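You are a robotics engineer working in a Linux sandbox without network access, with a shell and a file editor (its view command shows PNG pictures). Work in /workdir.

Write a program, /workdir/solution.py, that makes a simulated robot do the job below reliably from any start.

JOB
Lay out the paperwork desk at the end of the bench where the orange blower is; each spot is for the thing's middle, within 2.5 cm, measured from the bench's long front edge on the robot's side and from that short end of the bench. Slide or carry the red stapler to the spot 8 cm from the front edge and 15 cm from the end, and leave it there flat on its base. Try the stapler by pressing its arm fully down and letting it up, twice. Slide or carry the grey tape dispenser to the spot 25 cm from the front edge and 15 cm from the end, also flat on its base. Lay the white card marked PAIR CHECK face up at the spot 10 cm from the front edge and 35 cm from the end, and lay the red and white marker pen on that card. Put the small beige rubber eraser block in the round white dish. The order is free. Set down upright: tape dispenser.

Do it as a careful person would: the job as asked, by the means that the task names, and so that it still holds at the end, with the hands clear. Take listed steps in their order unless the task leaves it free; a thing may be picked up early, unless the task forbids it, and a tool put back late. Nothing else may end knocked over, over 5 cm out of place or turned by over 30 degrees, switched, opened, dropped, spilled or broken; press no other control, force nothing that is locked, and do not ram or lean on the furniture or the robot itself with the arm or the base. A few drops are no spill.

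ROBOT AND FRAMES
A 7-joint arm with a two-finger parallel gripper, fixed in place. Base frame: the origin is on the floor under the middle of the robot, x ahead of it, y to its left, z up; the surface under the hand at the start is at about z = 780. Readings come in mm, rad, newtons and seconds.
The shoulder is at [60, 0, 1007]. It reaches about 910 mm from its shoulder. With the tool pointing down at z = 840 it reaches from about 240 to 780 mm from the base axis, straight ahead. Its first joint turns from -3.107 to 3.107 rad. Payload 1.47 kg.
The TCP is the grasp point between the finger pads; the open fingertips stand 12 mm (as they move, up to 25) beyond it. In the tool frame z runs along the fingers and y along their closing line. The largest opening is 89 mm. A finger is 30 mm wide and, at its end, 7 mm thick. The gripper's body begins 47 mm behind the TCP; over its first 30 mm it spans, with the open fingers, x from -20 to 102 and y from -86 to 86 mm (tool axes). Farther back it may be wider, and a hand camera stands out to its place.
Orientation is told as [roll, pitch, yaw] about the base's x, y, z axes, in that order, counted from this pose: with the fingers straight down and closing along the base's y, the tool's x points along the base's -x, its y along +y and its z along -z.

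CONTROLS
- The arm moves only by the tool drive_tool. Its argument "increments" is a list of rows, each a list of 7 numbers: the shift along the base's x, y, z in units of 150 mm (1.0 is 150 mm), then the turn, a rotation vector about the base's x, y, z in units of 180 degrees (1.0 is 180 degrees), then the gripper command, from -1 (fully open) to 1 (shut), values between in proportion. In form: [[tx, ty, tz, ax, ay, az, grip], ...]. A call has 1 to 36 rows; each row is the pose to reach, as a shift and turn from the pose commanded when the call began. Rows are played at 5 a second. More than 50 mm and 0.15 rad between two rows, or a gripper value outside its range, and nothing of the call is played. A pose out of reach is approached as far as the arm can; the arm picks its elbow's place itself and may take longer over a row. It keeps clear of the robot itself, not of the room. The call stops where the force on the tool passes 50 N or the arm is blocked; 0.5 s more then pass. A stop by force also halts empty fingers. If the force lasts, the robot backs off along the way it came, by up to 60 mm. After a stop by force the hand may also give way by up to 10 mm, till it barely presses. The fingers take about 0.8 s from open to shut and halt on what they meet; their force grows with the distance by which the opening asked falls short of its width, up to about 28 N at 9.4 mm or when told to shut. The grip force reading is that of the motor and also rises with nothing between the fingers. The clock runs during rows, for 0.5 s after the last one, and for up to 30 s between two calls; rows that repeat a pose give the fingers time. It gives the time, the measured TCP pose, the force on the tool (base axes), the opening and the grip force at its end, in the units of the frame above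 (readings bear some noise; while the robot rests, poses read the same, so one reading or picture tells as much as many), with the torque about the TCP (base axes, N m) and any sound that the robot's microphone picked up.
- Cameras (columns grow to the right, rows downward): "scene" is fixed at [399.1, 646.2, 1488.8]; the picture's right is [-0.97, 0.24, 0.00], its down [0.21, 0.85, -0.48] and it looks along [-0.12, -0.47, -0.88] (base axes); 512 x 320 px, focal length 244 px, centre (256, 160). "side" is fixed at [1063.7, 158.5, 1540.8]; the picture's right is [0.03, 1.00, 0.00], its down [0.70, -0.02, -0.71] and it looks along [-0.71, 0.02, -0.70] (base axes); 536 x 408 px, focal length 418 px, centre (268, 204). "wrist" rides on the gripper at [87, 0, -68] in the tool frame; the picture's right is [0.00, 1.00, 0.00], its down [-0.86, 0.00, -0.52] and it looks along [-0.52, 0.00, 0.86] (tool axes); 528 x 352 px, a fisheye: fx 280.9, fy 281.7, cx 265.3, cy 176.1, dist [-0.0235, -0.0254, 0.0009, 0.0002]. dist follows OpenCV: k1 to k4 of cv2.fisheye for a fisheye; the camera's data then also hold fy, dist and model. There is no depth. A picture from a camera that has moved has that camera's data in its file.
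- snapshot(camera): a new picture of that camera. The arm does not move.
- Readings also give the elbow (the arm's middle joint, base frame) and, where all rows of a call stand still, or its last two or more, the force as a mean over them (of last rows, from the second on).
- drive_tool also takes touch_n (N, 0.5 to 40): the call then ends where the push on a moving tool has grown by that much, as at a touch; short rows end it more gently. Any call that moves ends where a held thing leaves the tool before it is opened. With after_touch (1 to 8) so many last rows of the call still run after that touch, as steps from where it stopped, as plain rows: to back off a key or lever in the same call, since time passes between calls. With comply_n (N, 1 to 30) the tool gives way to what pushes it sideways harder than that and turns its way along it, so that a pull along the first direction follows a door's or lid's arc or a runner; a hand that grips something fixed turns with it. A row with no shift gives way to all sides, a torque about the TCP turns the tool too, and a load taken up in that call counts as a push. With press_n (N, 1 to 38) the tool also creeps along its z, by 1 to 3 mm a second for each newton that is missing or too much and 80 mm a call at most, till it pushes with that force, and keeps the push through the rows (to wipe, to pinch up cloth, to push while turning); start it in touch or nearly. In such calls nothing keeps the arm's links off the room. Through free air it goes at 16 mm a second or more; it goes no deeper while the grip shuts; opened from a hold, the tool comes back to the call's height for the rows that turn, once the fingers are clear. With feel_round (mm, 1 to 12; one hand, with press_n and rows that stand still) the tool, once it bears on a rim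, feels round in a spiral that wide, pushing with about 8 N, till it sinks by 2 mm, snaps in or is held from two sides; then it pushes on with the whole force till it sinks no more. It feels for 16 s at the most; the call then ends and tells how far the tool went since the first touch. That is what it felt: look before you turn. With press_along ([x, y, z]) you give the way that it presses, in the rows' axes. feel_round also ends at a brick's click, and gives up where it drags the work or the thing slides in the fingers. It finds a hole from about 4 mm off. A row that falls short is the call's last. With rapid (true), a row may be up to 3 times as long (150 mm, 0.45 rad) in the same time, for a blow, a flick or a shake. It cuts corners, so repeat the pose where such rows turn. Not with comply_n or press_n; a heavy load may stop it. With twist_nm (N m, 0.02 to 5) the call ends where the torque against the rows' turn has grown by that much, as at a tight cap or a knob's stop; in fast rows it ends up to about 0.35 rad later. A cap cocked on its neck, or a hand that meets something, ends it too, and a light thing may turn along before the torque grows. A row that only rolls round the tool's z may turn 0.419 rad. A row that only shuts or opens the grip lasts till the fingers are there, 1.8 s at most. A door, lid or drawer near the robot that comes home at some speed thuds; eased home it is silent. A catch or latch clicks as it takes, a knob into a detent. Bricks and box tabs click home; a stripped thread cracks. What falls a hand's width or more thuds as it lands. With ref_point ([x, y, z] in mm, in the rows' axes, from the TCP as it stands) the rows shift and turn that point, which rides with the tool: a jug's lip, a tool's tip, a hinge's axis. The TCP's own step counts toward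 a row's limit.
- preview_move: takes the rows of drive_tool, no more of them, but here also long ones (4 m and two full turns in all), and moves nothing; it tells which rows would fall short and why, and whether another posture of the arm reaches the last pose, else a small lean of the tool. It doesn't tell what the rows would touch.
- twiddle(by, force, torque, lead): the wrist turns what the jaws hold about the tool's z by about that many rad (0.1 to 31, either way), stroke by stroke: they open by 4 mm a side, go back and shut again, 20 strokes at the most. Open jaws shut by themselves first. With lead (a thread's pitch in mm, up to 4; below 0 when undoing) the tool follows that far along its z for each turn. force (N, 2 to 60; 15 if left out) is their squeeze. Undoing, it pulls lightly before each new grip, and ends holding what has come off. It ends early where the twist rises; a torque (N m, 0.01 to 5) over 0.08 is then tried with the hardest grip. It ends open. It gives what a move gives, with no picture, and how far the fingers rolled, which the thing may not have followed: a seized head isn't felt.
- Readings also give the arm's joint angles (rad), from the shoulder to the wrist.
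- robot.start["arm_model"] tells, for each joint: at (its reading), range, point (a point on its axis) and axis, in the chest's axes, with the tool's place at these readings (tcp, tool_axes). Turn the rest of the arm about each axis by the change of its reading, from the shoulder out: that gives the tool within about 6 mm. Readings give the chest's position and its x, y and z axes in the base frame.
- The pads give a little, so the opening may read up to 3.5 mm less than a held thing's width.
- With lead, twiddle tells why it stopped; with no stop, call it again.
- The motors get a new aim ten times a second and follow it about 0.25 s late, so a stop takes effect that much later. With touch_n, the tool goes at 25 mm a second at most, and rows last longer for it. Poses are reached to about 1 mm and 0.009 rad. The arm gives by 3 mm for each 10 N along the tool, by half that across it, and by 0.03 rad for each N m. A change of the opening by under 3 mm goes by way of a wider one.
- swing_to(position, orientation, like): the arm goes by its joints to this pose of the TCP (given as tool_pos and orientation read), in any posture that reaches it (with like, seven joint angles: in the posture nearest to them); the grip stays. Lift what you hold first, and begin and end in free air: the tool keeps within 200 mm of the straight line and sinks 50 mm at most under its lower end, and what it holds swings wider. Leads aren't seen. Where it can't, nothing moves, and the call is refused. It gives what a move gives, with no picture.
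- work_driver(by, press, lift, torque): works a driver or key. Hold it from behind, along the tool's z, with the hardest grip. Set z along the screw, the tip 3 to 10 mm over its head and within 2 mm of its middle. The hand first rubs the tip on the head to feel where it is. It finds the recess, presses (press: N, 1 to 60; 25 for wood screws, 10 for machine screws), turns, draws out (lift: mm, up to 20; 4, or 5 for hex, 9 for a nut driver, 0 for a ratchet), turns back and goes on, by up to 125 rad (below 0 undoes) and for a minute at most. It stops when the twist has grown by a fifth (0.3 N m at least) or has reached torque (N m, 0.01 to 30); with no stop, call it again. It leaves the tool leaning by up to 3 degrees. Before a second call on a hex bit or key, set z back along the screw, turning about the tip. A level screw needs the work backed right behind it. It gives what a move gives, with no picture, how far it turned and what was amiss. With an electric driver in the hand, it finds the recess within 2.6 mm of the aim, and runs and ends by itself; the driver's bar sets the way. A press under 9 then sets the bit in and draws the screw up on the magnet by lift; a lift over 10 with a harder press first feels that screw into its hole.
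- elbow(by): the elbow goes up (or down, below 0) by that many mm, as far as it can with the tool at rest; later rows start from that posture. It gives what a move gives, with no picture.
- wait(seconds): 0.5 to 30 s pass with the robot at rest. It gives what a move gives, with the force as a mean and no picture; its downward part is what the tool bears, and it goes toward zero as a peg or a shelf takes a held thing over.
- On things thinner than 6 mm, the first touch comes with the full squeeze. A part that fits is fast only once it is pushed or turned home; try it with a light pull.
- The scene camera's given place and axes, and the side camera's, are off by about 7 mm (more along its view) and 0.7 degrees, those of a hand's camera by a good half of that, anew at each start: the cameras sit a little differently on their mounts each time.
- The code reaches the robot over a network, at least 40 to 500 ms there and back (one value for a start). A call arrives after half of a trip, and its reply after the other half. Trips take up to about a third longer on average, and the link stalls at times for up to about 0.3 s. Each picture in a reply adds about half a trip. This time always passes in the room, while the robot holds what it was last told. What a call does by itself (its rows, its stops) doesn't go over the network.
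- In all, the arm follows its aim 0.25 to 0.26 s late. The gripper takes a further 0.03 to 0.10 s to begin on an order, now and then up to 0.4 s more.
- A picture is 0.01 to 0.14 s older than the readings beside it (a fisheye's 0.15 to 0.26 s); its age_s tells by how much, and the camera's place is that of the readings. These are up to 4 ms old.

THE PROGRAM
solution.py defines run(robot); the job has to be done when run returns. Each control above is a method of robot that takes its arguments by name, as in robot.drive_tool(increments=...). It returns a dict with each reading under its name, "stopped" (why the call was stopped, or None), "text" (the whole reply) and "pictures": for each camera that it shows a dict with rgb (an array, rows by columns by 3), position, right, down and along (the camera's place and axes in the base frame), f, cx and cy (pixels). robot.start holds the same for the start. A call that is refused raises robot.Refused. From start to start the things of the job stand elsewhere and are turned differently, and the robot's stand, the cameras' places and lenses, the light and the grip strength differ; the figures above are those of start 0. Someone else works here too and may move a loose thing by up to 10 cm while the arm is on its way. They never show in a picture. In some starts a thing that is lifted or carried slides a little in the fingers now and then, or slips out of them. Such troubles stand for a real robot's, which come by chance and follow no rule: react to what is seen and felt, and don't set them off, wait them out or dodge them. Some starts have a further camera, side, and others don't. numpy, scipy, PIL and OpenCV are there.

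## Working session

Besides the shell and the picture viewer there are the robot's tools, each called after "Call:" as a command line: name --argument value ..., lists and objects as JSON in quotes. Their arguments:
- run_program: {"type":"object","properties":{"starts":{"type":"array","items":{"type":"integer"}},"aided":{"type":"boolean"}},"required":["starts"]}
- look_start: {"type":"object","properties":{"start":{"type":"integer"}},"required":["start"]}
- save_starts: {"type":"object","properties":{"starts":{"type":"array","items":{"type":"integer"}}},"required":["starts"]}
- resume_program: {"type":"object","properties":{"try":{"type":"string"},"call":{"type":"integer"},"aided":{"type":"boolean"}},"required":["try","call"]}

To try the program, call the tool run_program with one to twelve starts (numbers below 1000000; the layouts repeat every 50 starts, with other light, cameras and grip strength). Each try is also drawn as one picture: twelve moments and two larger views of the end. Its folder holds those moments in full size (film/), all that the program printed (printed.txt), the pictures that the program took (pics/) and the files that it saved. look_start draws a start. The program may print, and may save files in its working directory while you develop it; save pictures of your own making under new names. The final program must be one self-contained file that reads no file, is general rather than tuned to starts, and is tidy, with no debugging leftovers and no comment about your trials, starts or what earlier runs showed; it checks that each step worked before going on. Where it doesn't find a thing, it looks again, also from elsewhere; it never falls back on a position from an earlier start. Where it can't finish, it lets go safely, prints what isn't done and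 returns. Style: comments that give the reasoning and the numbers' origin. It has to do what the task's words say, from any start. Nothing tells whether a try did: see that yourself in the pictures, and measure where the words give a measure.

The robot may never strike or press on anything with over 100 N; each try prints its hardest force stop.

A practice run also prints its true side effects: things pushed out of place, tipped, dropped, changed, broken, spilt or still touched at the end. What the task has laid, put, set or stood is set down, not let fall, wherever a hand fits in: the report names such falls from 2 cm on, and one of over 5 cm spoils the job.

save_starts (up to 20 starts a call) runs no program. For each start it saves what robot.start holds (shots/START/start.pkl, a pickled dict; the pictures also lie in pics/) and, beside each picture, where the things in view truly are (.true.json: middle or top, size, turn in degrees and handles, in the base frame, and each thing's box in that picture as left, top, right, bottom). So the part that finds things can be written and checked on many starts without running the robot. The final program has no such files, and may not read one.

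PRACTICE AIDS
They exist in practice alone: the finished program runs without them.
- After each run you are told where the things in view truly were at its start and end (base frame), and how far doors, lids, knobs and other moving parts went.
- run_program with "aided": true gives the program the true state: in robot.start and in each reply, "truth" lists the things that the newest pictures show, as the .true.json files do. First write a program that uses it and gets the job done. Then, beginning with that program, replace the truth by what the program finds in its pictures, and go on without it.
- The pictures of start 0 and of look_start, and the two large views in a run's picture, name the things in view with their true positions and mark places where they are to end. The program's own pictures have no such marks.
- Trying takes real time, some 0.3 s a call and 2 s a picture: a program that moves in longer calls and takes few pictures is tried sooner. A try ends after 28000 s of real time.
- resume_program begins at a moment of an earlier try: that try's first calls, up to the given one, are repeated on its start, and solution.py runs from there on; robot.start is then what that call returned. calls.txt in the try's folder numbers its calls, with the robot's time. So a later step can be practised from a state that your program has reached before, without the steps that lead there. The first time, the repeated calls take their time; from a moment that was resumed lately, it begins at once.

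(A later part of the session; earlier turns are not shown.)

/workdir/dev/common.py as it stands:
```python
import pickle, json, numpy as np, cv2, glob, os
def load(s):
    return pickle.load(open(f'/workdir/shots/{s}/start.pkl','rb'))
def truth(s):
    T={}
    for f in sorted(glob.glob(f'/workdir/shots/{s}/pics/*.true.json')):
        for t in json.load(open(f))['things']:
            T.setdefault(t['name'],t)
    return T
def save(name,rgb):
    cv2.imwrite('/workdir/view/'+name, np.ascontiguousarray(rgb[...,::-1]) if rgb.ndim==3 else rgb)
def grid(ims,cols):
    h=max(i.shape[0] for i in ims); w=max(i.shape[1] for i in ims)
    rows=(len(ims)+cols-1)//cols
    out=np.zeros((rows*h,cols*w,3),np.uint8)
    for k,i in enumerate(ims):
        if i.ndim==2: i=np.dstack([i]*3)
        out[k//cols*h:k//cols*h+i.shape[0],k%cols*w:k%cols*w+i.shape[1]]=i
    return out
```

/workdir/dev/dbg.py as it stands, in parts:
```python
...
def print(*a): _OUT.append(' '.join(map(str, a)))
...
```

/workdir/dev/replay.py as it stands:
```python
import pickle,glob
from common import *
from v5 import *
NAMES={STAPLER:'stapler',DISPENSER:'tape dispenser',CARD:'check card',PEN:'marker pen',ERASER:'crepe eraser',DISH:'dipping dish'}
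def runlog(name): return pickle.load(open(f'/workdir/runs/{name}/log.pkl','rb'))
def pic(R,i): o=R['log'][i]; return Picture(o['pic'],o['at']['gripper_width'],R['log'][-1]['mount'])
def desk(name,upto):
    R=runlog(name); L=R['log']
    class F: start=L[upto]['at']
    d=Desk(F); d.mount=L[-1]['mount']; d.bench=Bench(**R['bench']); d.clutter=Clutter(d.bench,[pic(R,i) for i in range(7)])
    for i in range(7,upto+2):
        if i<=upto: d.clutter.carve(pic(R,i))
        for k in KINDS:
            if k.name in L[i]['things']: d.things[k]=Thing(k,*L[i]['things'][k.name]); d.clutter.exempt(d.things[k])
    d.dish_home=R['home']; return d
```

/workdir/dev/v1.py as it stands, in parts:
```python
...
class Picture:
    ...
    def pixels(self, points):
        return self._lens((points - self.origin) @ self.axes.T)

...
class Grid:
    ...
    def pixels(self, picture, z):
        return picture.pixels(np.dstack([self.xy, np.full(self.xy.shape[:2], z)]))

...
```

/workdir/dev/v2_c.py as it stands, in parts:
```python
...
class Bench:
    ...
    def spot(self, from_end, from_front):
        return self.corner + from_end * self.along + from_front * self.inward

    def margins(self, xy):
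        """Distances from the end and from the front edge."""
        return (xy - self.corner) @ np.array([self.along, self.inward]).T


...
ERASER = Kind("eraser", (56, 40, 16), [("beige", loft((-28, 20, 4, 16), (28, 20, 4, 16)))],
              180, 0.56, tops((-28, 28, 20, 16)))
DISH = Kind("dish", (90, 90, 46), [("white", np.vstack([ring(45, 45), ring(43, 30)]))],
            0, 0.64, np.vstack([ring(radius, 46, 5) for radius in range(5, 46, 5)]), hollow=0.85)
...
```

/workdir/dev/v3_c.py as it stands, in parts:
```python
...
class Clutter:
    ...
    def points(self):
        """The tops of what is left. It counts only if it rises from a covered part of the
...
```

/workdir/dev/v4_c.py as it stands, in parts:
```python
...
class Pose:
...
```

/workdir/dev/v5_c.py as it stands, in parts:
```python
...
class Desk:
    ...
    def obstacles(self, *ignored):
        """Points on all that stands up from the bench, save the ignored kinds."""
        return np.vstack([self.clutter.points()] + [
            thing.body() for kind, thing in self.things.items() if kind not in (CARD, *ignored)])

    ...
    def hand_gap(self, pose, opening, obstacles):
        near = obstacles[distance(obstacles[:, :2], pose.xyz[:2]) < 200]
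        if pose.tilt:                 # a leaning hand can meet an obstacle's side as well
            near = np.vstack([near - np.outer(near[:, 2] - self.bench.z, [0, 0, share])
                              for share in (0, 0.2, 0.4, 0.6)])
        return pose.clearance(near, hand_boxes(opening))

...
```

```bash
cd /workdir/dev
cut -c1-150 ../runs/021_start227/dbg.txt | sed -n 9,75p; python - <<'E'
from replay import *
R=runlog('021_start227'); B=Bench(**R['bench'])
last=None
for i,o in enumerate(R['log']):
    for t in o['truth'] or []:
        if 'blow' in t['name'] or 'heat' in t['name']:
            s=str({k:v for k,v in t.items() if k not in('box',)})
            if s!=last: print(i,o['n'],s[:400])
            last=s
E
```

```text
      #15 t33 drive r21 uv[195, 120] h266.7 rpy[0, 10, -45] w88.8 F[0.31, -0.36, -0.16] j3 0.4   
    fit[6] eraser [339, 143] yaw-3 s0.90 err [-1.  -0.5] -0 z8
    fit[6] dish [118, 269] yaw0 s0.95 err [-0.8  0. ] 0 z23
    fit[6] stapler [722, 49] yaw-45 s0.98 err [-1.5  0.2] -0 z16
    fit[6] tape dispenser [708, 126] yaw-45 s0.68 err [-1.   0.8] 0 z36
    fit[6] card [619, 205] yaw135 s1.00 err [-0.6  0.2] 0 z1
    fit[6] marker pen [350, 231] yaw-45 s0.88 err [-0.   1.5] -0 z9
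about to put the eraser in the dish
   choose_shove ('eraser', 0)
      #17 t46 drive r33 uv[339, 144] h160.7 rpy[0, 0, 177] w88.8 F[-0.12, -0.22, -0.06] j3 0.7   
    fit[7] eraser [340, 143] yaw-4 s0.92 err [-0.9 -0.8] -1 z8
      #19 t49 drive r3 uv[339, 144] h160.8 rpy[0, 0, 177] w56.2 F[-0.1, 0.0, -0.1] j3 0.7   
      #20 t51 drive r4 uv[339, 144] h160.8 rpy[0, 0, 177] w56.2 F[0.12, -0.09, -0.33] j3 0.7   
      #21 t57 drive r24 uv[340, 143] h54.5 rpy[0, 0, 177] w56.2 F[0.23, 0.07, 0.34] j3 0.8 {'touch_n': 2.5}  
    fit[8] eraser [340, 144] yaw176 s0.94 err [-0.2 -1. ] -1 z8
   approach ('eraser', 'x=0 tips=3 width=40 opening=56 cost=0 turn=-180 tilt=0 y=0 firm=1', 'clear', 27.6)
      #23 t61 drive r12 uv[339, 143] h27.0 rpy[0, 0, 176] w56.2 F[-0.13, -0.08, -0.01] j3 0.8 {'touch_n': 2.5}  
      #24 t62 drive r3 uv[339, 143] h27.1 rpy[0, 0, 176] w40.0 F[-0.21, -0.06, -0.02] j3 0.8   
      #25 t68 drive r26 uv[118, 270] h85.1 rpy[0, 0, 180] w40.0 F[0.22, 0.17, -0.16] j3 0.8   
      #26 t70 drive r3 uv[117, 269] h86.1 rpy[0, 0, 180] w40.0 F[0.01, -0.08, -0.1] j3 0.8   
    fit[9] dish [118, 268] yaw0 s0.69 err [-1.1 -1.1] 0 z23
      #28 t79 drive r36 uv[117, 269] h36.2 rpy[0, 0, -180] w40.0 F[0.01, -0.14, -0.34] j3 0.8 {'touch_n': 2}  
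      #29 t81 drive r3 uv[117, 269] h36.3 rpy[0, 0, -180] w45.0 F[-0.03, 0.22, -0.38] j3 0.8   
      #30 t83 drive r7 uv[119, 270] h160.5 rpy[0, 0, -180] w45.0 F[-0.24, -0.12, 0.26] j3 0.8   
      #31 t85 drive r3 uv[119, 270] h160.3 rpy[0, 0, -180] w88.9 F[-0.02, 0.17, 0.03] j3 0.8   
    fit[10] eraser [116, 266] yaw-1 s1.00 err [-4.1 -0.5] -1 z16
about to stand the tape dispenser on its spot
   arrange ([152, 243], -5, 'dish', [100, 300], 'home', [118, 269], 'gap', 3)
      #33 t88 drive r4 uv[116, 269] h160.3 rpy[0, 0, -180] w88.9 F[0.15, 0.03, -0.17] j3 0.8   
    fit[11] dish [118, 268] yaw0 s0.88 err [-1.4 -0.6] 0 z23
      #35 t90 drive r3 uv[116, 268] h159.6 rpy[0, 0, -180] w30.2 F[-0.01, -0.11, 0.03] j3 0.8   
      #36 t92 drive r4 uv[118, 268] h159.7 rpy[0, 0, 180] w30.2 F[0.41, 0.01, 0.18] j3 0.8   
      #37 t97 drive r18 uv[117, 267] h83.4 rpy[0, 0, -180] w30.2 F[0.26, -0.2, -0.17] j3 0.8 {'touch_n': 2.5}  
    fit[12] dish [118, 268] yaw0 s0.76 err [-1.4 -1.1] 0 z23
   approach ('dish', 'x=0 tips=29 width=52 opening=30 cost=0 turn=-180 tilt=0 y=0 firm=1', 'clear', 21.4)
      #39 t101 drive r13 uv[118, 268] h52.0 rpy[0, 0, -180] w30.2 F[-0.05, -0.05, -0.24] j3 0.8 {'touch_n': 2.5}  
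      #40 t102 drive r3 uv[118, 268] h52.0 rpy[0, 0, -180] w50.8 F[0.13, 0.24, -0.22] j3 0.8   
      #41 t107 drive r18 uv[94, 323] h51.9 rpy[0, 0, 180] w50.8 F[-0.24, 0.08, -2.24] j3 0.7 {'touch_n': 12}  
      #42 t109 drive r3 uv[94, 324] h52.9 rpy[0, 0, 180] w30.0 F[-0.29, -0.17, -0.01] j3 0.7   
      #43 t111 drive r7 uv[93, 324] h169.3 rpy[0, 0, 180] w30.0 F[0.19, -0.03, 0.53] j3 0.8   
      #44 t113 drive r3 uv[93, 324] h169.1 rpy[0, 0, 180] w88.6 F[-0.08, 0.12, 0.15] j3 0.8   
    fit[13] dish [94, 322] yaw0 s0.91 err [-1.6 -0.7] 0 z23
   choose_shove ('tape dispenser', 0)
      #46 t121 drive r31 uv[708, 126] h158.4 rpy[0, 0, 135] w88.6 F[0.36, -0.14, -0.01] j3 0.4   
    fit[14] tape dispenser [710, 125] yaw-45 s0.85 err [ 0.  -1.4] -0 z36
      #48 t124 drive r3 uv[708, 126] h158.5 rpy[0, 0, 135] w72.0 F[0.01, 0.04, 0.11] j3 0.4   
      #49 t126 drive r4 uv[710, 125] h159.4 rpy[0, 0, 135] w72.0 F[0.05, -0.02, -0.23] j3 0.4   
      #50 t129 drive r13 uv[711, 124] h109.0 rpy[0, 0, 135] w72.0 F[-0.11, 0.11, 0.24] j3 0.4 {'touch_n': 2.5}  
    fit[15] tape dispenser [711, 125] yaw-45 s0.76 err [ 1.  -1.5] 0 z36
   approach ('tape dispenser', 'x=0 tips=20 width=58 opening=72 cost=2 turn=-540 tilt=0 y=0 firm=1', 'clear', 6.2)
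      #52 t136 drive r25 uv[710, 125] h42.4 rpy[0, 0, 135] w72.0 F[-0.15, 0.03, 0.01] j3 0.4 {'touch_n': 2.5}  
      #53 t138 drive r3 uv[710, 126] h42.7 rpy[0, 0, 135] w58.1 F[0.11, 1.02, 1.49] j3 0.4   
      #54 t141 drive r12 uv[577, 122] h53.6 rpy[0, 0, 135] w58.1 F[-0.19, 0.44, -5.89] j3 0.4   
      #55 t145 drive r12 uv[449, 138] h53.3 rpy[0, 0, 135] w58.1 F[0.04, 0.15, -6.28] j3 0.6   
      #56 t148 drive r15 uv[302, 163] h54.3 rpy[0, 0, 135] w58.1 F[-0.27, 0.05, -5.83] j3 0.7   
      #57 t152 drive r13 uv[180, 204] h51.1 rpy[0, 0, 135] w58.1 F[0.16, 0.27, -6.17] j3 0.8   
      #58 t156 drive r14 uv[152, 245] h55.2 rpy[0, 0, 175] w58.1 F[0.11, -0.01, -5.99] j3 0.8   
      #59 t157 drive r3 uv[152, 243] h54.3 rpy[0, 0, 175] w58.1 F[0.26, -0.05, -6.0] j3 0.8   
      #60 t160 drive r14 uv[152, 243] h42.9 rpy[0, 0, 175] w58.1 F[-0.5, -1.7, -2.0] j3 0.8 {'touch_n': 8.1} TOUCH 
      #61 t162 drive r3 uv[151, 243] h42.7 rpy[0, 0, 175] w65.5 F[0.05, -0.16, -0.71] j3 0.8   
      #62 t164 drive r7 uv[152, 243] h162.0 rpy[0, 0, 175] w65.5 F[-0.14, -0.36, 0.47] j3 0.9   
      #63 t166 drive r3 uv[152, 243] h161.9 rpy[0, 0, 175] w88.9 F[0.05, -0.15, 0.19] j3 0.9   
    fit[16] tape dispenser [153, 243] yaw-5 s0.86 err [ 0.4 -1.3] -0 z36
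about to stand the stapler on its spot
   arrange ([150, 80], -45, 'dish', [92, 294], 'home', [118, 269], 'gap', 150)
   choose_shove ('stapler', 0)
      #65 t174 drive r28 uv[722, 50] h158.9 rpy[0, 0, 135] w88.9 F[-0.12, -0.07, -0.03] j3 0.4   
0 4 {'name': 'heat dial', 'centre': [426.0, 617.0, 840.0], 'handles': [[426.0, 617.0, 841.0]], 'moves': 'turns', 'axis': [0.0, 0.0, -1.0], 'pivot': [426.0, 617.0, 832.0], 'now': -45.0, 'shut_open': [-45.0, 45.0]}
0 4 {'name': 'blower switch', 'centre': [480.0, 565.0, 836.0], 'handles': [[485.0, 570.0, 841.0]], 'moves': 'turns', 'axis': [-0.71, 0.71, 0.0], 'pivot': [481.0, 566.0, 834.0], 'now': -12.0, 'shut_open': [-12.0, 12.0]}
0 4 {'name': 'blower head', 'centre': [514.0, 656.0, 945.0], 'handles': [[548.0, 689.0, 945.0]], 'moves': 'turns', 'axis': [0.71, -0.71, 0.0], 'pivot': [513.0, 654.0, 945.0], 'now': -0.0, 'shut_open': [-30.0, 25.0]}
5 14 {'name': 'blower switch', 'centre': [480.0, 565.0, 836.0], 'handles': [[485.0, 570.0, 841.0]], 'moves': 'turns', 'axis': [-0.71, 0.71, 0.0], 'pivot': [481.0, 566.0, 834.0], 'now': -12.0, 'shut_open': [-12.0, 12.0]}
5 14 {'name': 'heat dial', 'centre': [426.0, 617.0, 840.0], 'handles': [[426.0, 617.0, 841.0]], 'moves': 'turns', 'axis': [0.0, 0.0, -1.0], 'pivot': [426.0, 617.0, 832.0], 'now': -45.0, 'shut_open': [-45.0, 45.0]}
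5 14 {'name': 'hot-air blower', 'centre': [491.0, 633.0, 872.0], 'size': [170.0, 190.0, 185.0], 'yaw': -45.0, 'tilt': 0, 'foot_top_z': [780.0, 965.0]}
6 16 {'name': 'blower switch', 'centre': [480.0, 565.0, 836.0], 'handles': [[485.0, 570.0, 841.0]], 'moves': 'turns', 'axis': [-0.71, 0.71, 0.0], 'pivot': [481.0, 566.0, 834.0], 'now': -12.0, 'shut_open': [-12.0, 12.0]}
6 16 {'name': 'heat dial', 'centre': [426.0, 617.0, 840.0], 'handles': [[426.0, 617.0, 841.0]], 'moves': 'turns', 'axis': [0.0, 0.0, -1.0], 'pivot': [426.0, 617.0, 832.0], 'now': -45.0, 'shut_open': [-45.0, 45.0]}
6 16 {'name': 'blower head', 'centre': [514.0, 656.0, 945.0], 'handles': [[548.0, 689.0, 945.0]], 'moves': 'turns', 'axis': [0.71, -0.71, 0.0], 'pivot': [513.0, 654.0, 945.0], 'now': -0.0, 'shut_open': [-30.0, 25.0]}
6 16 {'name': 'hot-air blower', 'centre': [491.0, 633.0, 872.0], 'size': [170.0, 190.0, 185.0], 'yaw': -45.0, 'tilt': 0, 'foot_top_z': [780.0, 965.0]}
9 27 {'name': 'heat dial', 'centre': [426.0, 617.0, 840.0], 'handles': [[426.0, 617.0, 841.0]], 'moves': 'turns', 'axis': [0.0, 0.0, -1.0], 'pivot': [426.0, 617.0, 832.0], 'now': -45.0, 'shut_open': [-45.0, 45.0]}
9 27 {'name': 'blower switch', 'centre': [480.0, 565.0, 836.0], 'handles': [[485.0, 570.0, 841.0]], 'moves': 'turns', 'axis': [-0.71, 0.71, 0.0], 'pivot': [481.0, 566.0, 834.0], 'now': -12.0, 'shut_open': [-12.0, 12.0]}
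9 27 {'name': 'hot-air blower', 'centre': [491.0, 633.0, 872.0], 'size': [170.0, 190.0, 185.0], 'yaw': -45.0, 'tilt': 0, 'foot_top_z': [780.0, 965.0]}
9 27 {'name': 'blower head', 'centre': [514.0, 656.0, 945.0], 'handles': [[548.0, 689.0, 945.0]], 'moves': 'turns', 'axis': [0.71, -0.71, 0.0], 'pivot': [513.0, 654.0, 945.0], 'now': -0.0, 'shut_open': [-30.0, 25.0]}
9 27 {'name': 'hot-air blower cord', 'centre': [686.0, 632.0, 790.0], 'corners': [[754.0, 645.0, 802.0], [598.0, 618.0, 800.0], [598.0, 618.0, 800.0], [750.0, 635.0, 787.0]], 'top_z': 815.0}
10 32 {'name': 'heat dial', 'centre': [426.0, 617.0, 840.0], 'handles': [[426.0, 617.0, 841.0]], 'moves': 'turns', 'axis': [0.0, 0.0, -1.0], 'pivot': [426.0, 617.0, 832.0], 'now': -45.0, 'shut_open': [-45.0, 45.0]}
10 32 {'name': 'blower switch', 'centre': [480.0, 565.0, 836.0], 'handles': [[485.0, 570.0, 841.0]], 'moves': 'turns', 'axis': [-0.71, 0.71, 0.0], 'pivot': [481.0, 566.0, 834.0], 'now': -12.0, 'shut_open': [-12.0, 12.0]}
10 32 {'name': 'blower head', 'centre': [514.0, 656.0, 945.0], 'handles': [[548.0, 689.0, 945.0]], 'moves': 'turns', 'axis': [0.71, -0.71, 0.0], 'pivot': [513.0, 654.0, 945.0], 'now': -0.0, 'shut_open': [-30.0, 25.0]}
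10 32 {'name': 'hot-air blower', 'centre': [491.0, 633.0, 872.0], 'size': [170.0, 190.0, 185.0], 'yaw': -45.0, 'tilt': 0, 'foot_top_z': [780.0, 965.0]}
11 34 {'name': 'heat dial', 'centre': [426.0, 617.0, 840.0], 'handles': [[426.0, 617.0, 841.0]], 'moves': 'turns', 'axis': [0.0, 0.0, -1.0], 'pivot': [426.0, 617.0, 832.0], 'now': -45.0, 'shut_open': [-45.0, 45.0]}
11 34 {'name': 'blower switch', 'centre': [480.0, 565.0, 836.0], 'handles': [[485.0, 570.0, 841.0]], 'moves': 'turns', 'axis': [-0.71, 0.71, 0.0], 'pivot': [481.0, 566.0, 834.0], 'now': -12.0, 'shut_open': [-12.0, 12.0]}
11 34 {'name': 'blower head', 'centre': [514.0, 656.0, 945.0], 'handles': [[548.0, 689.0, 945.0]], 'moves': 'turns', 'axis': [0.71, -0.71, 0.0], 'pivot': [513.0, 654.0, 945.0], 'now': -0.0, 'shut_open': [-30.0, 25.0]}
11 34 {'name': 'hot-air blower', 'centre': [491.0, 633.0, 872.0], 'size': [170.0, 190.0, 185.0], 'yaw': -45.0, 'tilt': 0, 'foot_top_z': [780.0, 965.0]}
12 38 {'name': 'heat dial', 'centre': [426.0, 617.0, 840.0], 'handles': [[426.0, 617.0, 841.0]], 'moves': 'turns', 'axis': [0.0, 0.0, -1.0], 'pivot': [426.0, 617.0, 832.0], 'now': -45.0, 'shut_open': [-45.0, 45.0]}
12 38 {'name': 'blower switch', 'centre': [480.0, 565.0, 836.0], 'handles': [[485.0, 570.0, 841.0]], 'moves': 'turns', 'axis': [-0.71, 0.71, 0.0], 'pivot': [481.0, 566.0, 834.0], 'now': -12.0, 'shut_open': [-12.0, 12.0]}
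12 38 {'name': 'hot-air blower', 'centre': [491.0, 633.0, 872.0], 'size': [170.0, 190.0, 185.0], 'yaw': -45.0, 'tilt': 0, 'foot_top_z': [780.0, 965.0]}
12 38 {'name': 'blower head', 'centre': [514.0, 656.0, 945.0], 'handles': [[548.0, 689.0, 945.0]], 'moves': 'turns', 'axis': [0.71, -0.71, 0.0], 'pivot': [513.0, 654.0, 945.0], 'now': -0.0, 'shut_open': [-30.0, 25.0]}
12 38 {'name': 'hot-air blower cord', 'centre': [686.0, 632.0, 790.0], 'corners': [[754.0, 645.0, 802.0], [598.0, 618.0, 800.0], [598.0, 618.0, 800.0], [750.0, 635.0, 787.0]], 'top_z': 815.0}
13 45 {'name': 'heat dial', 'centre': [426.0, 617.0, 840.0], 'handles': [[426.0, 617.0, 841.0]], 'moves': 'turns', 'axis': [0.0, 0.0, -1.0], 'pivot': [426.0, 617.0, 832.0], 'now': -45.0, 'shut_open': [-45.0, 45.0]}
13 45 {'name': 'blower switch', 'centre': [480.0, 565.0, 836.0], 'handles': [[485.0, 570.0, 841.0]], 'moves': 'turns', 'axis': [-0.71, 0.71, 0.0], 'pivot': [481.0, 566.0, 834.0], 'now': -12.0, 'shut_open': [-12.0, 12.0]}
13 45 {'name': 'blower head', 'centre': [514.0, 656.0, 944.0], 'handles': [[545.0, 686.0, 923.0]], 'moves': 'turns', 'axis': [0.71, -0.71, 0.0], 'pivot': [513.0, 654.0, 945.0], 'now': -25.5, 'shut_open': [-30.0, 25.0]}
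13 45 {'name': 'hot-air blower', 'centre': [491.0, 633.0, 872.0], 'size': [170.0, 190.0, 185.0], 'yaw': -45.0, 'tilt': 0, 'foot_top_z': [780.0, 965.0]}
13 45 {'name': 'hot-air blower cord', 'centre': [686.0, 632.0, 790.0], 'corners': [[754.0, 645.0, 802.0], [598.0, 618.0, 800.0], [598.0, 618.0, 800.0], [750.0, 635.0, 787.0]], 'top_z': 815.0}
16 64 {'name': 'heat dial', 'centre': [426.0, 617.0, 840.0], 'handles': [[426.0, 617.0, 841.0]], 'moves': 'turns', 'axis': [0.0, 0.0, -1.0], 'pivot': [426.0, 617.0, 832.0], 'now': -45.0, 'shut_open': [-45.0, 45.0]}
16 64 {'name': 'blower switch', 'centre': [480.0, 565.0, 836.0], 'handles': [[485.0, 570.0, 841.0]], 'moves': 'turns', 'axis': [-0.71, 0.71, 0.0], 'pivot': [481.0, 566.0, 834.0], 'now': -12.0, 'shut_open': [-12.0, 12.0]}
16 64 {'name': 'hot-air blower', 'centre': [491.0, 633.0, 872.0], 'size': [170.0, 190.0, 185.0], 'yaw': -45.0, 'tilt': 0, 'foot_top_z': [780.0, 965.0]}
16 64 {'name': 'blower head', 'centre': [514.0, 656.0, 944.0], 'handles': [[545.0, 686.0, 923.0]], 'moves': 'turns', 'axis': [0.71, -0.71, 0.0], 'pivot': [513.0, 654.0, 945.0], 'now': -25.5, 'shut_open': [-30.0, 25.0]}
19 82 {'name': 'heat dial', 'centre': [426.0, 617.0, 840.0], 'handles': [[426.0, 617.0, 841.0]], 'moves': 'turns', 'axis': [0.0, 0.0, -1.0], 'pivot': [426.0, 617.0, 832.0], 'now': -45.0, 'shut_open': [-45.0, 45.0]}
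19 82 {'name': 'blower switch', 'centre': [480.0, 565.0, 836.0], 'handles': [[485.0, 570.0, 841.0]], 'moves': 'turns', 'axis': [-0.71, 0.71, 0.0], 'pivot': [481.0, 566.0, 834.0], 'now': -12.0, 'shut_open': [-12.0, 12.0]}
19 82 {'name': 'hot-air blower', 'centre': [491.0, 633.0, 872.0], 'size': [170.0, 190.0, 185.0], 'yaw': -45.0, 'tilt': 0, 'foot_top_z': [780.0, 965.0]}
19 82 {'name': 'blower head', 'centre': [514.0, 656.0, 944.0], 'handles': [[545.0, 686.0, 923.0]], 'moves': 'turns', 'axis': [0.71, -0.71, 0.0], 'pivot': [513.0, 654.0, 945.0], 'now': -25.5, 'shut_open': [-30.0, 25.0]}
20 84 {'name': 'heat dial', 'centre': [426.0, 617.0, 840.0], 'handles': [[426.0, 617.0, 841.0]], 'moves': 'turns', 'axis': [0.0, 0.0, -1.0], 'pivot': [426.0, 617.0, 832.0], 'now': -45.0, 'shut_open': [-45.0, 45.0]}
20 84 {'name': 'blower switch', 'centre': [480.0, 565.0, 836.0], 'handles': [[485.0, 570.0, 841.0]], 'moves': 'turns', 'axis': [-0.71, 0.71, 0.0], 'pivot': [481.0, 566.0, 834.0], 'now': -12.0, 'shut_open': [-12.0, 12.0]}
20 84 {'name': 'hot-air blower', 'centre': [491.0, 633.0, 872.0], 'size': [170.0, 190.0, 185.0], 'yaw': -45.0, 'tilt': 0, 'foot_top_z': [780.0, 965.0]}
21 88 {'name': 'heat dial', 'centre': [426.0, 617.0, 840.0], 'handles': [[426.0, 617.0, 841.0]], 'moves': 'turns', 'axis': [0.0, 0.0, -1.0], 'pivot': [426.0, 617.0, 832.0], 'now': -45.0, 'shut_open': [-45.0, 45.0]}
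21 88 {'name': 'blower switch', 'centre': [480.0, 565.0, 836.0], 'handles': [[485.0, 570.0, 841.0]], 'moves': 'turns', 'axis': [-0.71, 0.71, 0.0], 'pivot': [481.0, 566.0, 834.0], 'now': -12.0, 'shut_open': [-12.0, 12.0]}
21 88 {'name': 'hot-air blower', 'centre': [491.0, 633.0, 872.0], 'size': [170.0, 190.0, 185.0], 'yaw': -45.0, 'tilt': 0, 'foot_top_z': [780.0, 965.0]}
22 107 {'name': 'heat dial', 'centre': [426.0, 617.0, 840.0], 'handles': [[426.0, 617.0, 841.0]], 'moves': 'turns', 'axis': [0.0, 0.0, -1.0], 'pivot': [426.0, 617.0, 832.0], 'now': -45.0, 'shut_open': [-45.0, 45.0]}
22 107 {'name': 'blower switch', 'centre': [480.0, 565.0, 836.0], 'handles': [[485.0, 570.0, 841.0]], 'moves': 'turns', 'axis': [-0.71, 0.71, 0.0], 'pivot': [481.0, 566.0, 834.0], 'now': -12.0, 'shut_open': [-12.0, 12.0]}
22 107 {'name': 'hot-air blower', 'centre': [491.0, 633.0, 872.0], 'size': [170.0, 190.0, 185.0], 'yaw': -45.0, 'tilt': 0, 'foot_top_z': [780.0, 965.0]}
23 109 {'name': 'heat dial', 'centre': [426.0, 617.0, 840.0], 'handles': [[426.0, 617.0, 841.0]], 'moves': 'turns', 'axis': [0.0, 0.0, -1.0], 'pivot': [426.0, 617.0, 832.0], 'now': -45.0, 'shut_open': [-45.0, 45.0]}
23 109 {'name': 'blower switch', 'centre': [480.0, 565.0, 836.0], 'handles': [[485.0, 570.0, 841.0]], 'moves': 'turns', 'axis': [-0.71, 0.71, 0.0], 'pivot': [481.0, 566.0, 834.0], 'now': -12.0, 'shut_open': [-12.0, 12.0]}
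23 109 {'name': 'blower head', 'centre': [514.0, 656.0, 944.0], 'handles': [[545.0, 686.0, 923.0]], 'moves': 'turns', 'axis': [0.71, -0.71, 0.0], 'pivot': [513.0, 654.0, 945.0], 'now': -25.5, 'shut_open': [-30.0, 25.0]}
23 109 {'name': 'hot-air blower', 'centre': [491.0, 633.0, 872.0], 'size': [170.0, 190.0, 185.0], 'yaw': -45.0, 'tilt': 0, 'foot_top_z': [780.0, 965.0]}
23 109 {'name': 'hot-air blower cord', 'centre': [686.0, 632.0, 790.0], 'corners': [[754.0, 645.0, 802.0], [598.0, 618.0, 800.0], [598.0, 618.0, 800.0], [750.0, 635.0, 787.0]], 'top_z': 815.0}
24 115 {'name': 'heat dial', 'centre': [426.0, 617.0, 840.0], 'handles': [[426.0, 617.0, 841.0]], 'moves': 'turns', 'axis': [0.0, 0.0, -1.0], 'pivot': [426.0, 617.0, 832.0], 'now': -45.0, 'shut_open': [-45.0, 45.0]}
24 115 {'name': 'blower switch', 'centre': [480.0, 565.0, 836.0], 'handles': [[485.0, 570.0, 841.0]], 'moves': 'turns', 'axis': [-0.71, 0.71, 0.0], 'pivot': [481.0, 566.0, 834.0], 'now': -12.0, 'shut_open': [-12.0, 12.0]}
24 115 {'name': 'hot-air blower', 'centre': [491.0, 633.0, 872.0], 'size': [170.0, 190.0, 185.0], 'yaw': -45.0, 'tilt': 0, 'foot_top_z': [780.0, 965.0]}
24 115 {'name': 'blower head', 'centre': [514.0, 656.0, 944.0], 'handles': [[545.0, 686.0, 923.0]], 'moves': 'turns', 'axis': [0.71, -0.71, 0.0], 'pivot': [513.0, 654.0, 945.0], 'now': -25.5, 'shut_open': [-30.0, 25.0]}
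24 115 {'name': 'hot-air blower cord', 'centre': [686.0, 632.0, 790.0], 'corners': [[754.0, 645.0, 802.0], [598.0, 618.0, 800.0], [598.0, 618.0, 800.0], [750.0, 635.0, 787.0]], 'top_z': 815.0}
25 122 {'name': 'heat dial', 'centre': [426.0, 617.0, 840.0], 'handles': [[426.0, 617.0, 841.0]], 'moves': 'turns', 'axis': [0.0, 0.0, -1.0], 'pivot': [426.0, 617.0, 832.0], 'now': -45.0, 'shut_open': [-45.0, 45.0]}
25 122 {'name': 'blower switch', 'centre': [480.0, 565.0, 836.0], 'handles': [[485.0, 570.0, 841.0]], 'moves': 'turns', 'axis': [-0.71, 0.71, 0.0], 'pivot': [481.0, 566.0, 834.0], 'now': -12.0, 'shut_open': [-12.0, 12.0]}
25 122 {'name': 'blower head', 'centre': [514.0, 656.0, 944.0], 'handles': [[545.0, 686.0, 923.0]], 'moves': 'turns', 'axis': [0.71, -0.71, 0.0], 'pivot': [513.0, 654.0, 945.0], 'now': -25.5, 'shut_open': [-30.0, 25.0]}
25 122 {'name': 'hot-air blower', 'centre': [491.0, 633.0, 872.0], 'size': [170.0, 190.0, 185.0], 'yaw': -45.0, 'tilt': 0, 'foot_top_z': [780.0, 965.0]}
25 122 {'name': 'hot-air blower cord', 'centre': [686.0, 632.0, 790.0], 'corners': [[754.0, 645.0, 802.0], [598.0, 618.0, 800.0], [598.0, 618.0, 800.0], [750.0, 635.0, 787.0]], 'top_z': 815.0}
39 176 {'name': 'blower switch', 'centre': [480.0, 565.0, 836.0], 'handles': [[485.0, 570.0, 841.0]], 'moves': 'turns', 'axis': [-0.71, 0.71, 0.0], 'pivot': [481.0, 566.0, 834.0], 'now': -12.0, 'shut_open': [-12.0, 12.0]}
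45 195 {'name': 'heat dial', 'centre': [426.0, 617.0, 840.0], 'handles': [[426.0, 617.0, 841.0]], 'moves': 'turns', 'axis': [0.0, 0.0, -1.0], 'pivot': [426.0, 617.0, 832.0], 'now': -45.0, 'shut_open': [-45.0, 45.0]}
45 195 {'name': 'blower switch', 'centre': [480.0, 565.0, 836.0], 'handles': [[485.0, 570.0, 841.0]], 'moves': 'turns', 'axis': [-0.71, 0.71, 0.0], 'pivot': [481.0, 566.0, 834.0], 'now': -12.0, 'shut_open': [-12.0, 12.0]}
46 197 {'name': 'heat dial', 'centre': [426.0, 617.0, 840.0], 'handles': [[426.0, 617.0, 841.0]], 'moves': 'turns', 'axis': [0.0, 0.0, -1.0], 'pivot': [426.0, 617.0, 832.0], 'now': -45.0, 'shut_open': [-45.0, 45.0]}
46 197 {'name': 'blower switch', 'centre': [480.0, 565.0, 836.0], 'handles': [[485.0, 570.0, 841.0]], 'moves': 'turns', 'axis': [-0.71, 0.71, 0.0], 'pivot': [481.0, 566.0, 834.0], 'now': -12.0, 'shut_open': [-12.0, 12.0]}
46 197 {'name': 'blower head', 'centre': [514.0, 656.0, 944.0], 'handles': [[545.0, 686.0, 923.0]], 'moves': 'turns', 'axis': [0.71, -0.71, 0.0], 'pivot': [513.0, 654.0, 945.0], 'now': -25.5, 'shut_open': [-30.0, 25.0]}
46 197 {'name': 'hot-air blower', 'centre': [491.0, 633.0, 872.0], 'size': [170.0, 190.0, 185.0], 'yaw': -45.0, 'tilt': 0, 'foot_top_z': [780.0, 965.0]}
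47 199 {'name': 'heat dial', 'centre': [426.0, 617.0, 840.0], 'handles': [[426.0, 617.0, 841.0]], 'moves': 'turns', 'axis': [0.0, 0.0, -1.0], 'pivot': [426.0, 617.0, 832.0], 'now': -45.0, 'shut_open': [-45.0, 45.0]}
47 199 {'name': 'blower switch', 'centre': [480.0, 565.0, 836.0], 'handles': [[485.0, 570.0, 841.0]], 'moves': 'turns', 'axis': [-0.71, 0.71, 0.0], 'pivot': [481.0, 566.0, 834.0], 'now': -12.0, 'shut_open': [-12.0, 12.0]}
47 199 {'name': 'blower head', 'centre': [514.0, 656.0, 944.0], 'handles': [[545.0, 686.0, 923.0]], 'moves': 'turns', 'axis': [0.71, -0.71, 0.0], 'pivot': [513.0, 654.0, 945.0], 'now': -25.5, 'shut_open': [-30.0, 25.0]}
47 199 {'name': 'hot-air blower', 'centre': [491.0, 633.0, 872.0], 'size': [170.0, 190.0, 185.0], 'yaw': -45.0, 'tilt': 0, 'foot_top_z': [780.0, 965.0]}
48 200 {'name': 'heat dial', 'centre': [426.0, 617.0, 840.0], 'handles': [[426.0, 617.0, 841.0]], 'moves': 'turns', 'axis': [0.0, 0.0, -1.0], 'pivot': [426.0, 617.0, 832.0], 'now': -45.0, 'shut_open': [-45.0, 45.0]}
48 200 {'name': 'blower switch', 'centre': [480.0, 565.0, 836.0], 'handles': [[485.0, 570.0, 841.0]], 'moves': 'turns', 'axis': [-0.71, 0.71, 0.0], 'pivot': [481.0, 566.0, 834.0], 'now': -12.0, 'shut_open': [-12.0, 12.0]}
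48 200 {'name': 'blower head', 'centre': [514.0, 656.0, 944.0], 'handles': [[545.0, 686.0, 923.0]], 'moves': 'turns', 'axis': [0.71, -0.71, 0.0], 'pivot': [513.0, 654.0, 945.0], 'now': -25.5, 'shut_open': [-30.0, 25.0]}
48 200 {'name': 'hot-air blower', 'centre': [491.0, 633.0, 872.0], 'size': [170.0, 190.0, 185.0], 'yaw': -45.0, 'tilt': 0, 'foot_top_z': [780.0, 965.0]}
```

```bash
cd /workdir/dev; python - <<'E'
from replay import *
import sys
ims=[]
for name in ('021_start227','021_start166','021_start59'):
    d=desk(name,7); R=runlog(name); B=d.bench
    P=d.clutter.points(); uv=B.margins(P[:,:2]); h=P[:,2]-B.z
    m=(uv[:,0]>40)&(uv[:,0]<260)&(uv[:,1]>340)
    print(name,'front v of tall (>140):',[ (u,int(uv[m&(h>140)&(abs(uv[:,0]-u)<5),1].min(initial=999))) for u in range(70,240,20)],'any',int(uv[m,1].min()))
    for i in (5,6):
        p=pic(R,i); im=p.data['rgb'].copy()
        for v in (380,400,420):
            q=p.pixels(np.array([[*B.spot(u,v),B.z+165] for u in (131,151,171)])).astype(int)
            cv2.polylines(im,[q],False,(0,255,0) if v==400 else (0,0,255),1)
        if name=='021_start227': ims.append(cv2.resize(im,None,fx=1.5,fy=1.5))
d=desk('021_start227',12); pose=Pose(np.append(d.bench.spot(94,323),d.bench.z+52),180.)
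print('gap at end of drag',d.hand_gap(pose,52,d.obstacles(DISH,ERASER)))
save('a.png',grid(ims,2))
E
```

```text
021_start227 front v of tall (>140): [(70, 463), (90, 392), (110, 384), (130, 384), (150, 384), (170, 387), (190, 387), (210, 404), (230, 497)] any 384
021_start166 front v of tall (>140): [(70, 481), (90, 393), (110, 384), (130, 384), (150, 384), (170, 387), (190, 384), (210, 387), (230, 503)] any 384
021_start59 front v of tall (>140): [(70, 441), (90, 393), (110, 384), (130, 384), (150, 387), (170, 384), (190, 384), (210, 444), (230, 503)] any 384
gap at end of drag -10.039900020624023
```

View /workdir/view/a.png

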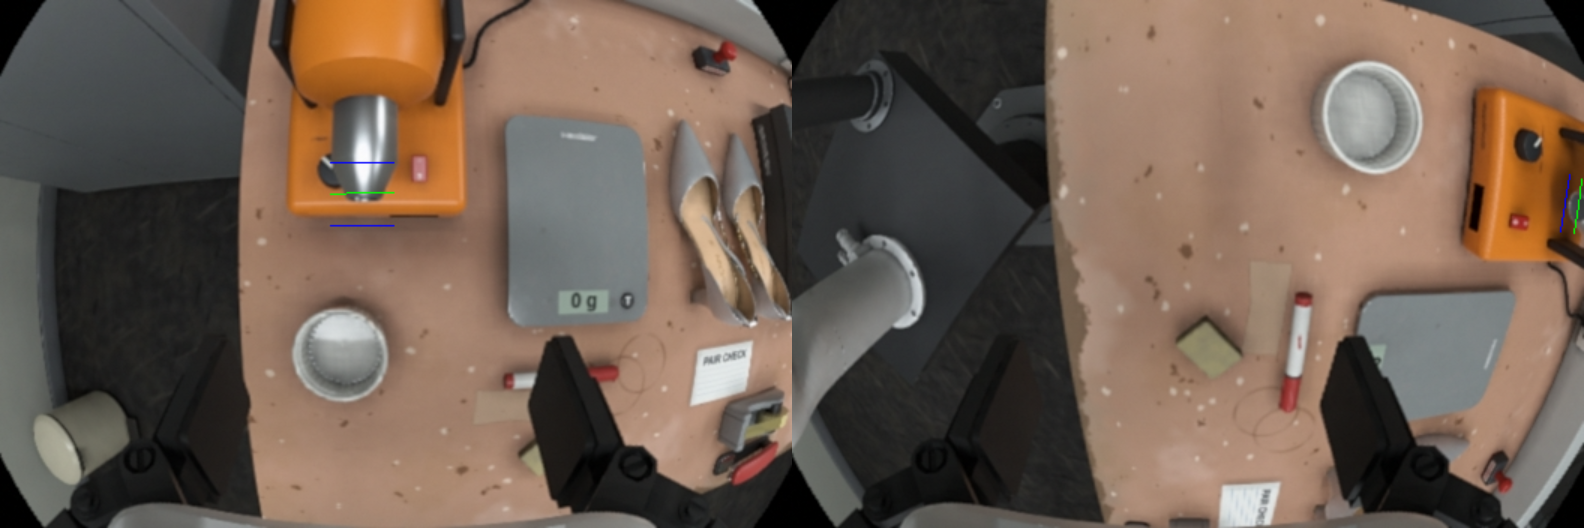

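```bash
cd /workdir/dev; grep -n -B9 -A5 "STOP" ../runs/021_start59/dbg.txt | cut -c1-210; echo; grep -n "things\|fit\[" ../runs/021_start59/dbg.txt | sed -n 1,6p | cut -c1-100; sed -n 16,40p ../runs/021_start158/dbg.txt | cut -c1-140; grep -n "^#\? *147\b" -A1 ../runs/021_start59/calls.txt | cut -c1-600
```

```text
161-      #139 t316 drive r4 uv[420, 107] h159.9 rpy[0, 0, -135] w89.1 F[-0.01, 0.0, 0.22] j3 -0.1   
162-    fit[29] card [420, 106] yaw135 s1.00 err [-0.7  0.5] -0 z1
163-      #141 t319 drive r3 uv[420, 107] h159.9 rpy[0, 0, -135] w0.0 F[-0.11, -0.03, 0.19] j3 -0.1   
164-      #142 t320 drive r4 uv[420, 105] h160.8 rpy[0, 0, -135] w0.0 F[0.26, 0.18, 0.03] j3 -0.1   
165-      #143 t326 drive r26 uv[419, 105] h41.6 rpy[0, 0, -135] w0.0 F[-0.01, -0.3, 0.23] j3 -0.1 {'touch_n': 2.5}  
166-    fit[30] card [421, 106] yaw135 s0.99 err [-0.2  0.1] -0 z1
167-   approach ('card', 'x=0 tips=2 width=0 opening=0 cost=0 turn=-270 tilt=0 y=0 firm=1', 'clear', 60.8)
168-      #145 t330 drive r12 uv[419, 106] h26.8 rpy[0, 0, -135] w0.0 F[1.1, -0.3, 0.2] j3 -0.1 {'touch_n': 3} TOUCH 
169-      #146 t331 drive r4 uv[420, 107] h26.3 rpy[0, 0, -135] w0.0 F[-4.15, -1.29, 11.83] j3 -0.1 {'press_n': 12}  
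170:      #147 t334 drive r13 uv[366, 105] h26.8 rpy[1, 0, -135] w0.0 F[-0.5, 0.0, 1.0] j3 -0.0 {'press_n': 12} STOP stopped in row 11: the force on the tool passed its limit at 50 N (the readings are from afte
171-      #148 t336 drive r8 uv[366, 103] h160.9 rpy[0, 0, -135] w0.0 F[-0.24, 0.19, 0.53] j3 -0.0   
172-      #149 t339 drive r3 uv[366, 103] h160.7 rpy[0, 0, -135] w88.6 F[0.3, 0.0, -0.11] j3 -0.0   
173-    fit[31] card [370, 106] yaw135 s1.00 err [-0.6 -0.4] 0 z1
174-about to lay the card on its spot
175-      #151 t341 drive r4 uv[371, 107] h159.7 rpy[0, 0, -135] w88.6 F[0.2, 0.04, -0.45] j3 -0.0   

10:    fit[6] eraser [268, 160] yaw49 s0.96 err [0.4 0.1] -0 z8
11:    fit[6] dish [80, 253] yaw0 s0.89 err [-0.5  0.2] 0 z23
12:    fit[6] stapler [698, 55] yaw-45 s1.00 err [-0.8  0.5] 0 z16
13:    fit[6] tape dispenser [664, 139] yaw-45 s0.69 err [-0.7  1.2] -0 z36
14:    fit[6] card [480, 162] yaw135 s0.98 err [0.5 0.2] 0 z1
15:    fit[6] marker pen [389, 224] yaw126 s0.87 err [-0.5 -1.3] 0 z9
about to put the eraser in the dish
   choose_shove ('eraser', 0)
      #17 t38 drive r19 uv[246, 189] h159.3 rpy[0, 48, -113] w88.8 F[-0.18, -0.46, -0.35] j3 0.1   
    fit[7] eraser [189, 332] yaw157 s0.93 err [0.7 0.3] -0 z8
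      #19 t40 drive r3 uv[246, 189] h159.4 rpy[0, 48, -113] w66.1 F[-0.1, -0.01, -0.26] j3 0.1   
      #20 t41 drive r4 uv[246, 190] h159.5 rpy[0, 48, -113] w66.1 F[0.09, -0.16, 0.0] j3 0.1   
      #21 t48 drive r33 uv[203, 296] h56.4 rpy[0, 48, -113] w66.1 F[-0.11, 0.32, -0.12] j3 0.2 {'touch_n': 2.5}  
    fit[8] eraser [190, 331] yaw157 s0.95 err [ 0.9 -1. ] 0 z8
   approach ('eraser', 'x=0 tips=3 width=56 opening=66 cost=9 turn=-270 tilt=48 y=0 firm=0', 'clear', 13.4)
      #23 t52 drive r16 uv[192, 326] h29.2 rpy[0, 48, -113] w66.1 F[-0.05, -0.27, 0.08] j3 0.0 {'touch_n': 2.5}  
      #24 t54 drive r3 uv[192, 325] h29.5 rpy[0, 48, -113] w56.0 F[-0.16, 0.01, 0.1] j3 0.0   
   free_place ('eraser', [174, 274])
      #25 t56 drive r7 uv[178, 267] h39.5 rpy[0, 48, -113] w56.0 F[-0.36, 0.25, -0.17] j3 -0.1   
      #26 t57 drive r3 uv[177, 267] h42.1 rpy[0, 48, -113] w56.0 F[-0.45, 0.07, -0.4] j3 -0.1   
      #27 t60 drive r15 uv[176, 268] h29.4 rpy[0, 48, -113] w56.0 F[0.0, -0.1, 0.6] j3 -0.1 {'touch_n': 2} TOUCH 
      #28 t61 drive r3 uv[176, 268] h29.4 rpy[0, 48, -113] w61.1 F[-0.11, -0.01, -0.06] j3 -0.1   
      #29 t64 drive r10 uv[231, 132] h157.7 rpy[0, 48, -113] w61.1 F[-0.03, -0.19, 0.14] j3 -0.3   
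      #30 t65 drive r3 uv[231, 132] h158.6 rpy[0, 48, -113] w88.5 F[-0.21, -0.06, 0.12] j3 -0.3   
    fit[9] eraser [173, 275] yaw157 s0.88 err [0.2 1.3] -0 z8
about to put the eraser in the dish
   choose_shove ('eraser', 0)
      #32 t69 drive r33 uv[201, 202] h164.9 rpy[0, 24, -69] w88.5 F[0.3, 0.9, -0.1] j3 -1.1   
    fit[10] eraser [173, 274] yaw157 s0.94 err [0.1 0.5] -0 z8
      #34 t70 drive r18 uv[199, 201] h165.3 rpy[0, 24, -68] w88.5 F[-0.7, 0.7, -0.2] j3 -1.1   
    fit[11] eraser [172, 273] yaw157 s0.94 err [-1.4  0.5] -0 z8
147:147 334.1 s drive_tool
148-148 336.5 s drive_tool
```

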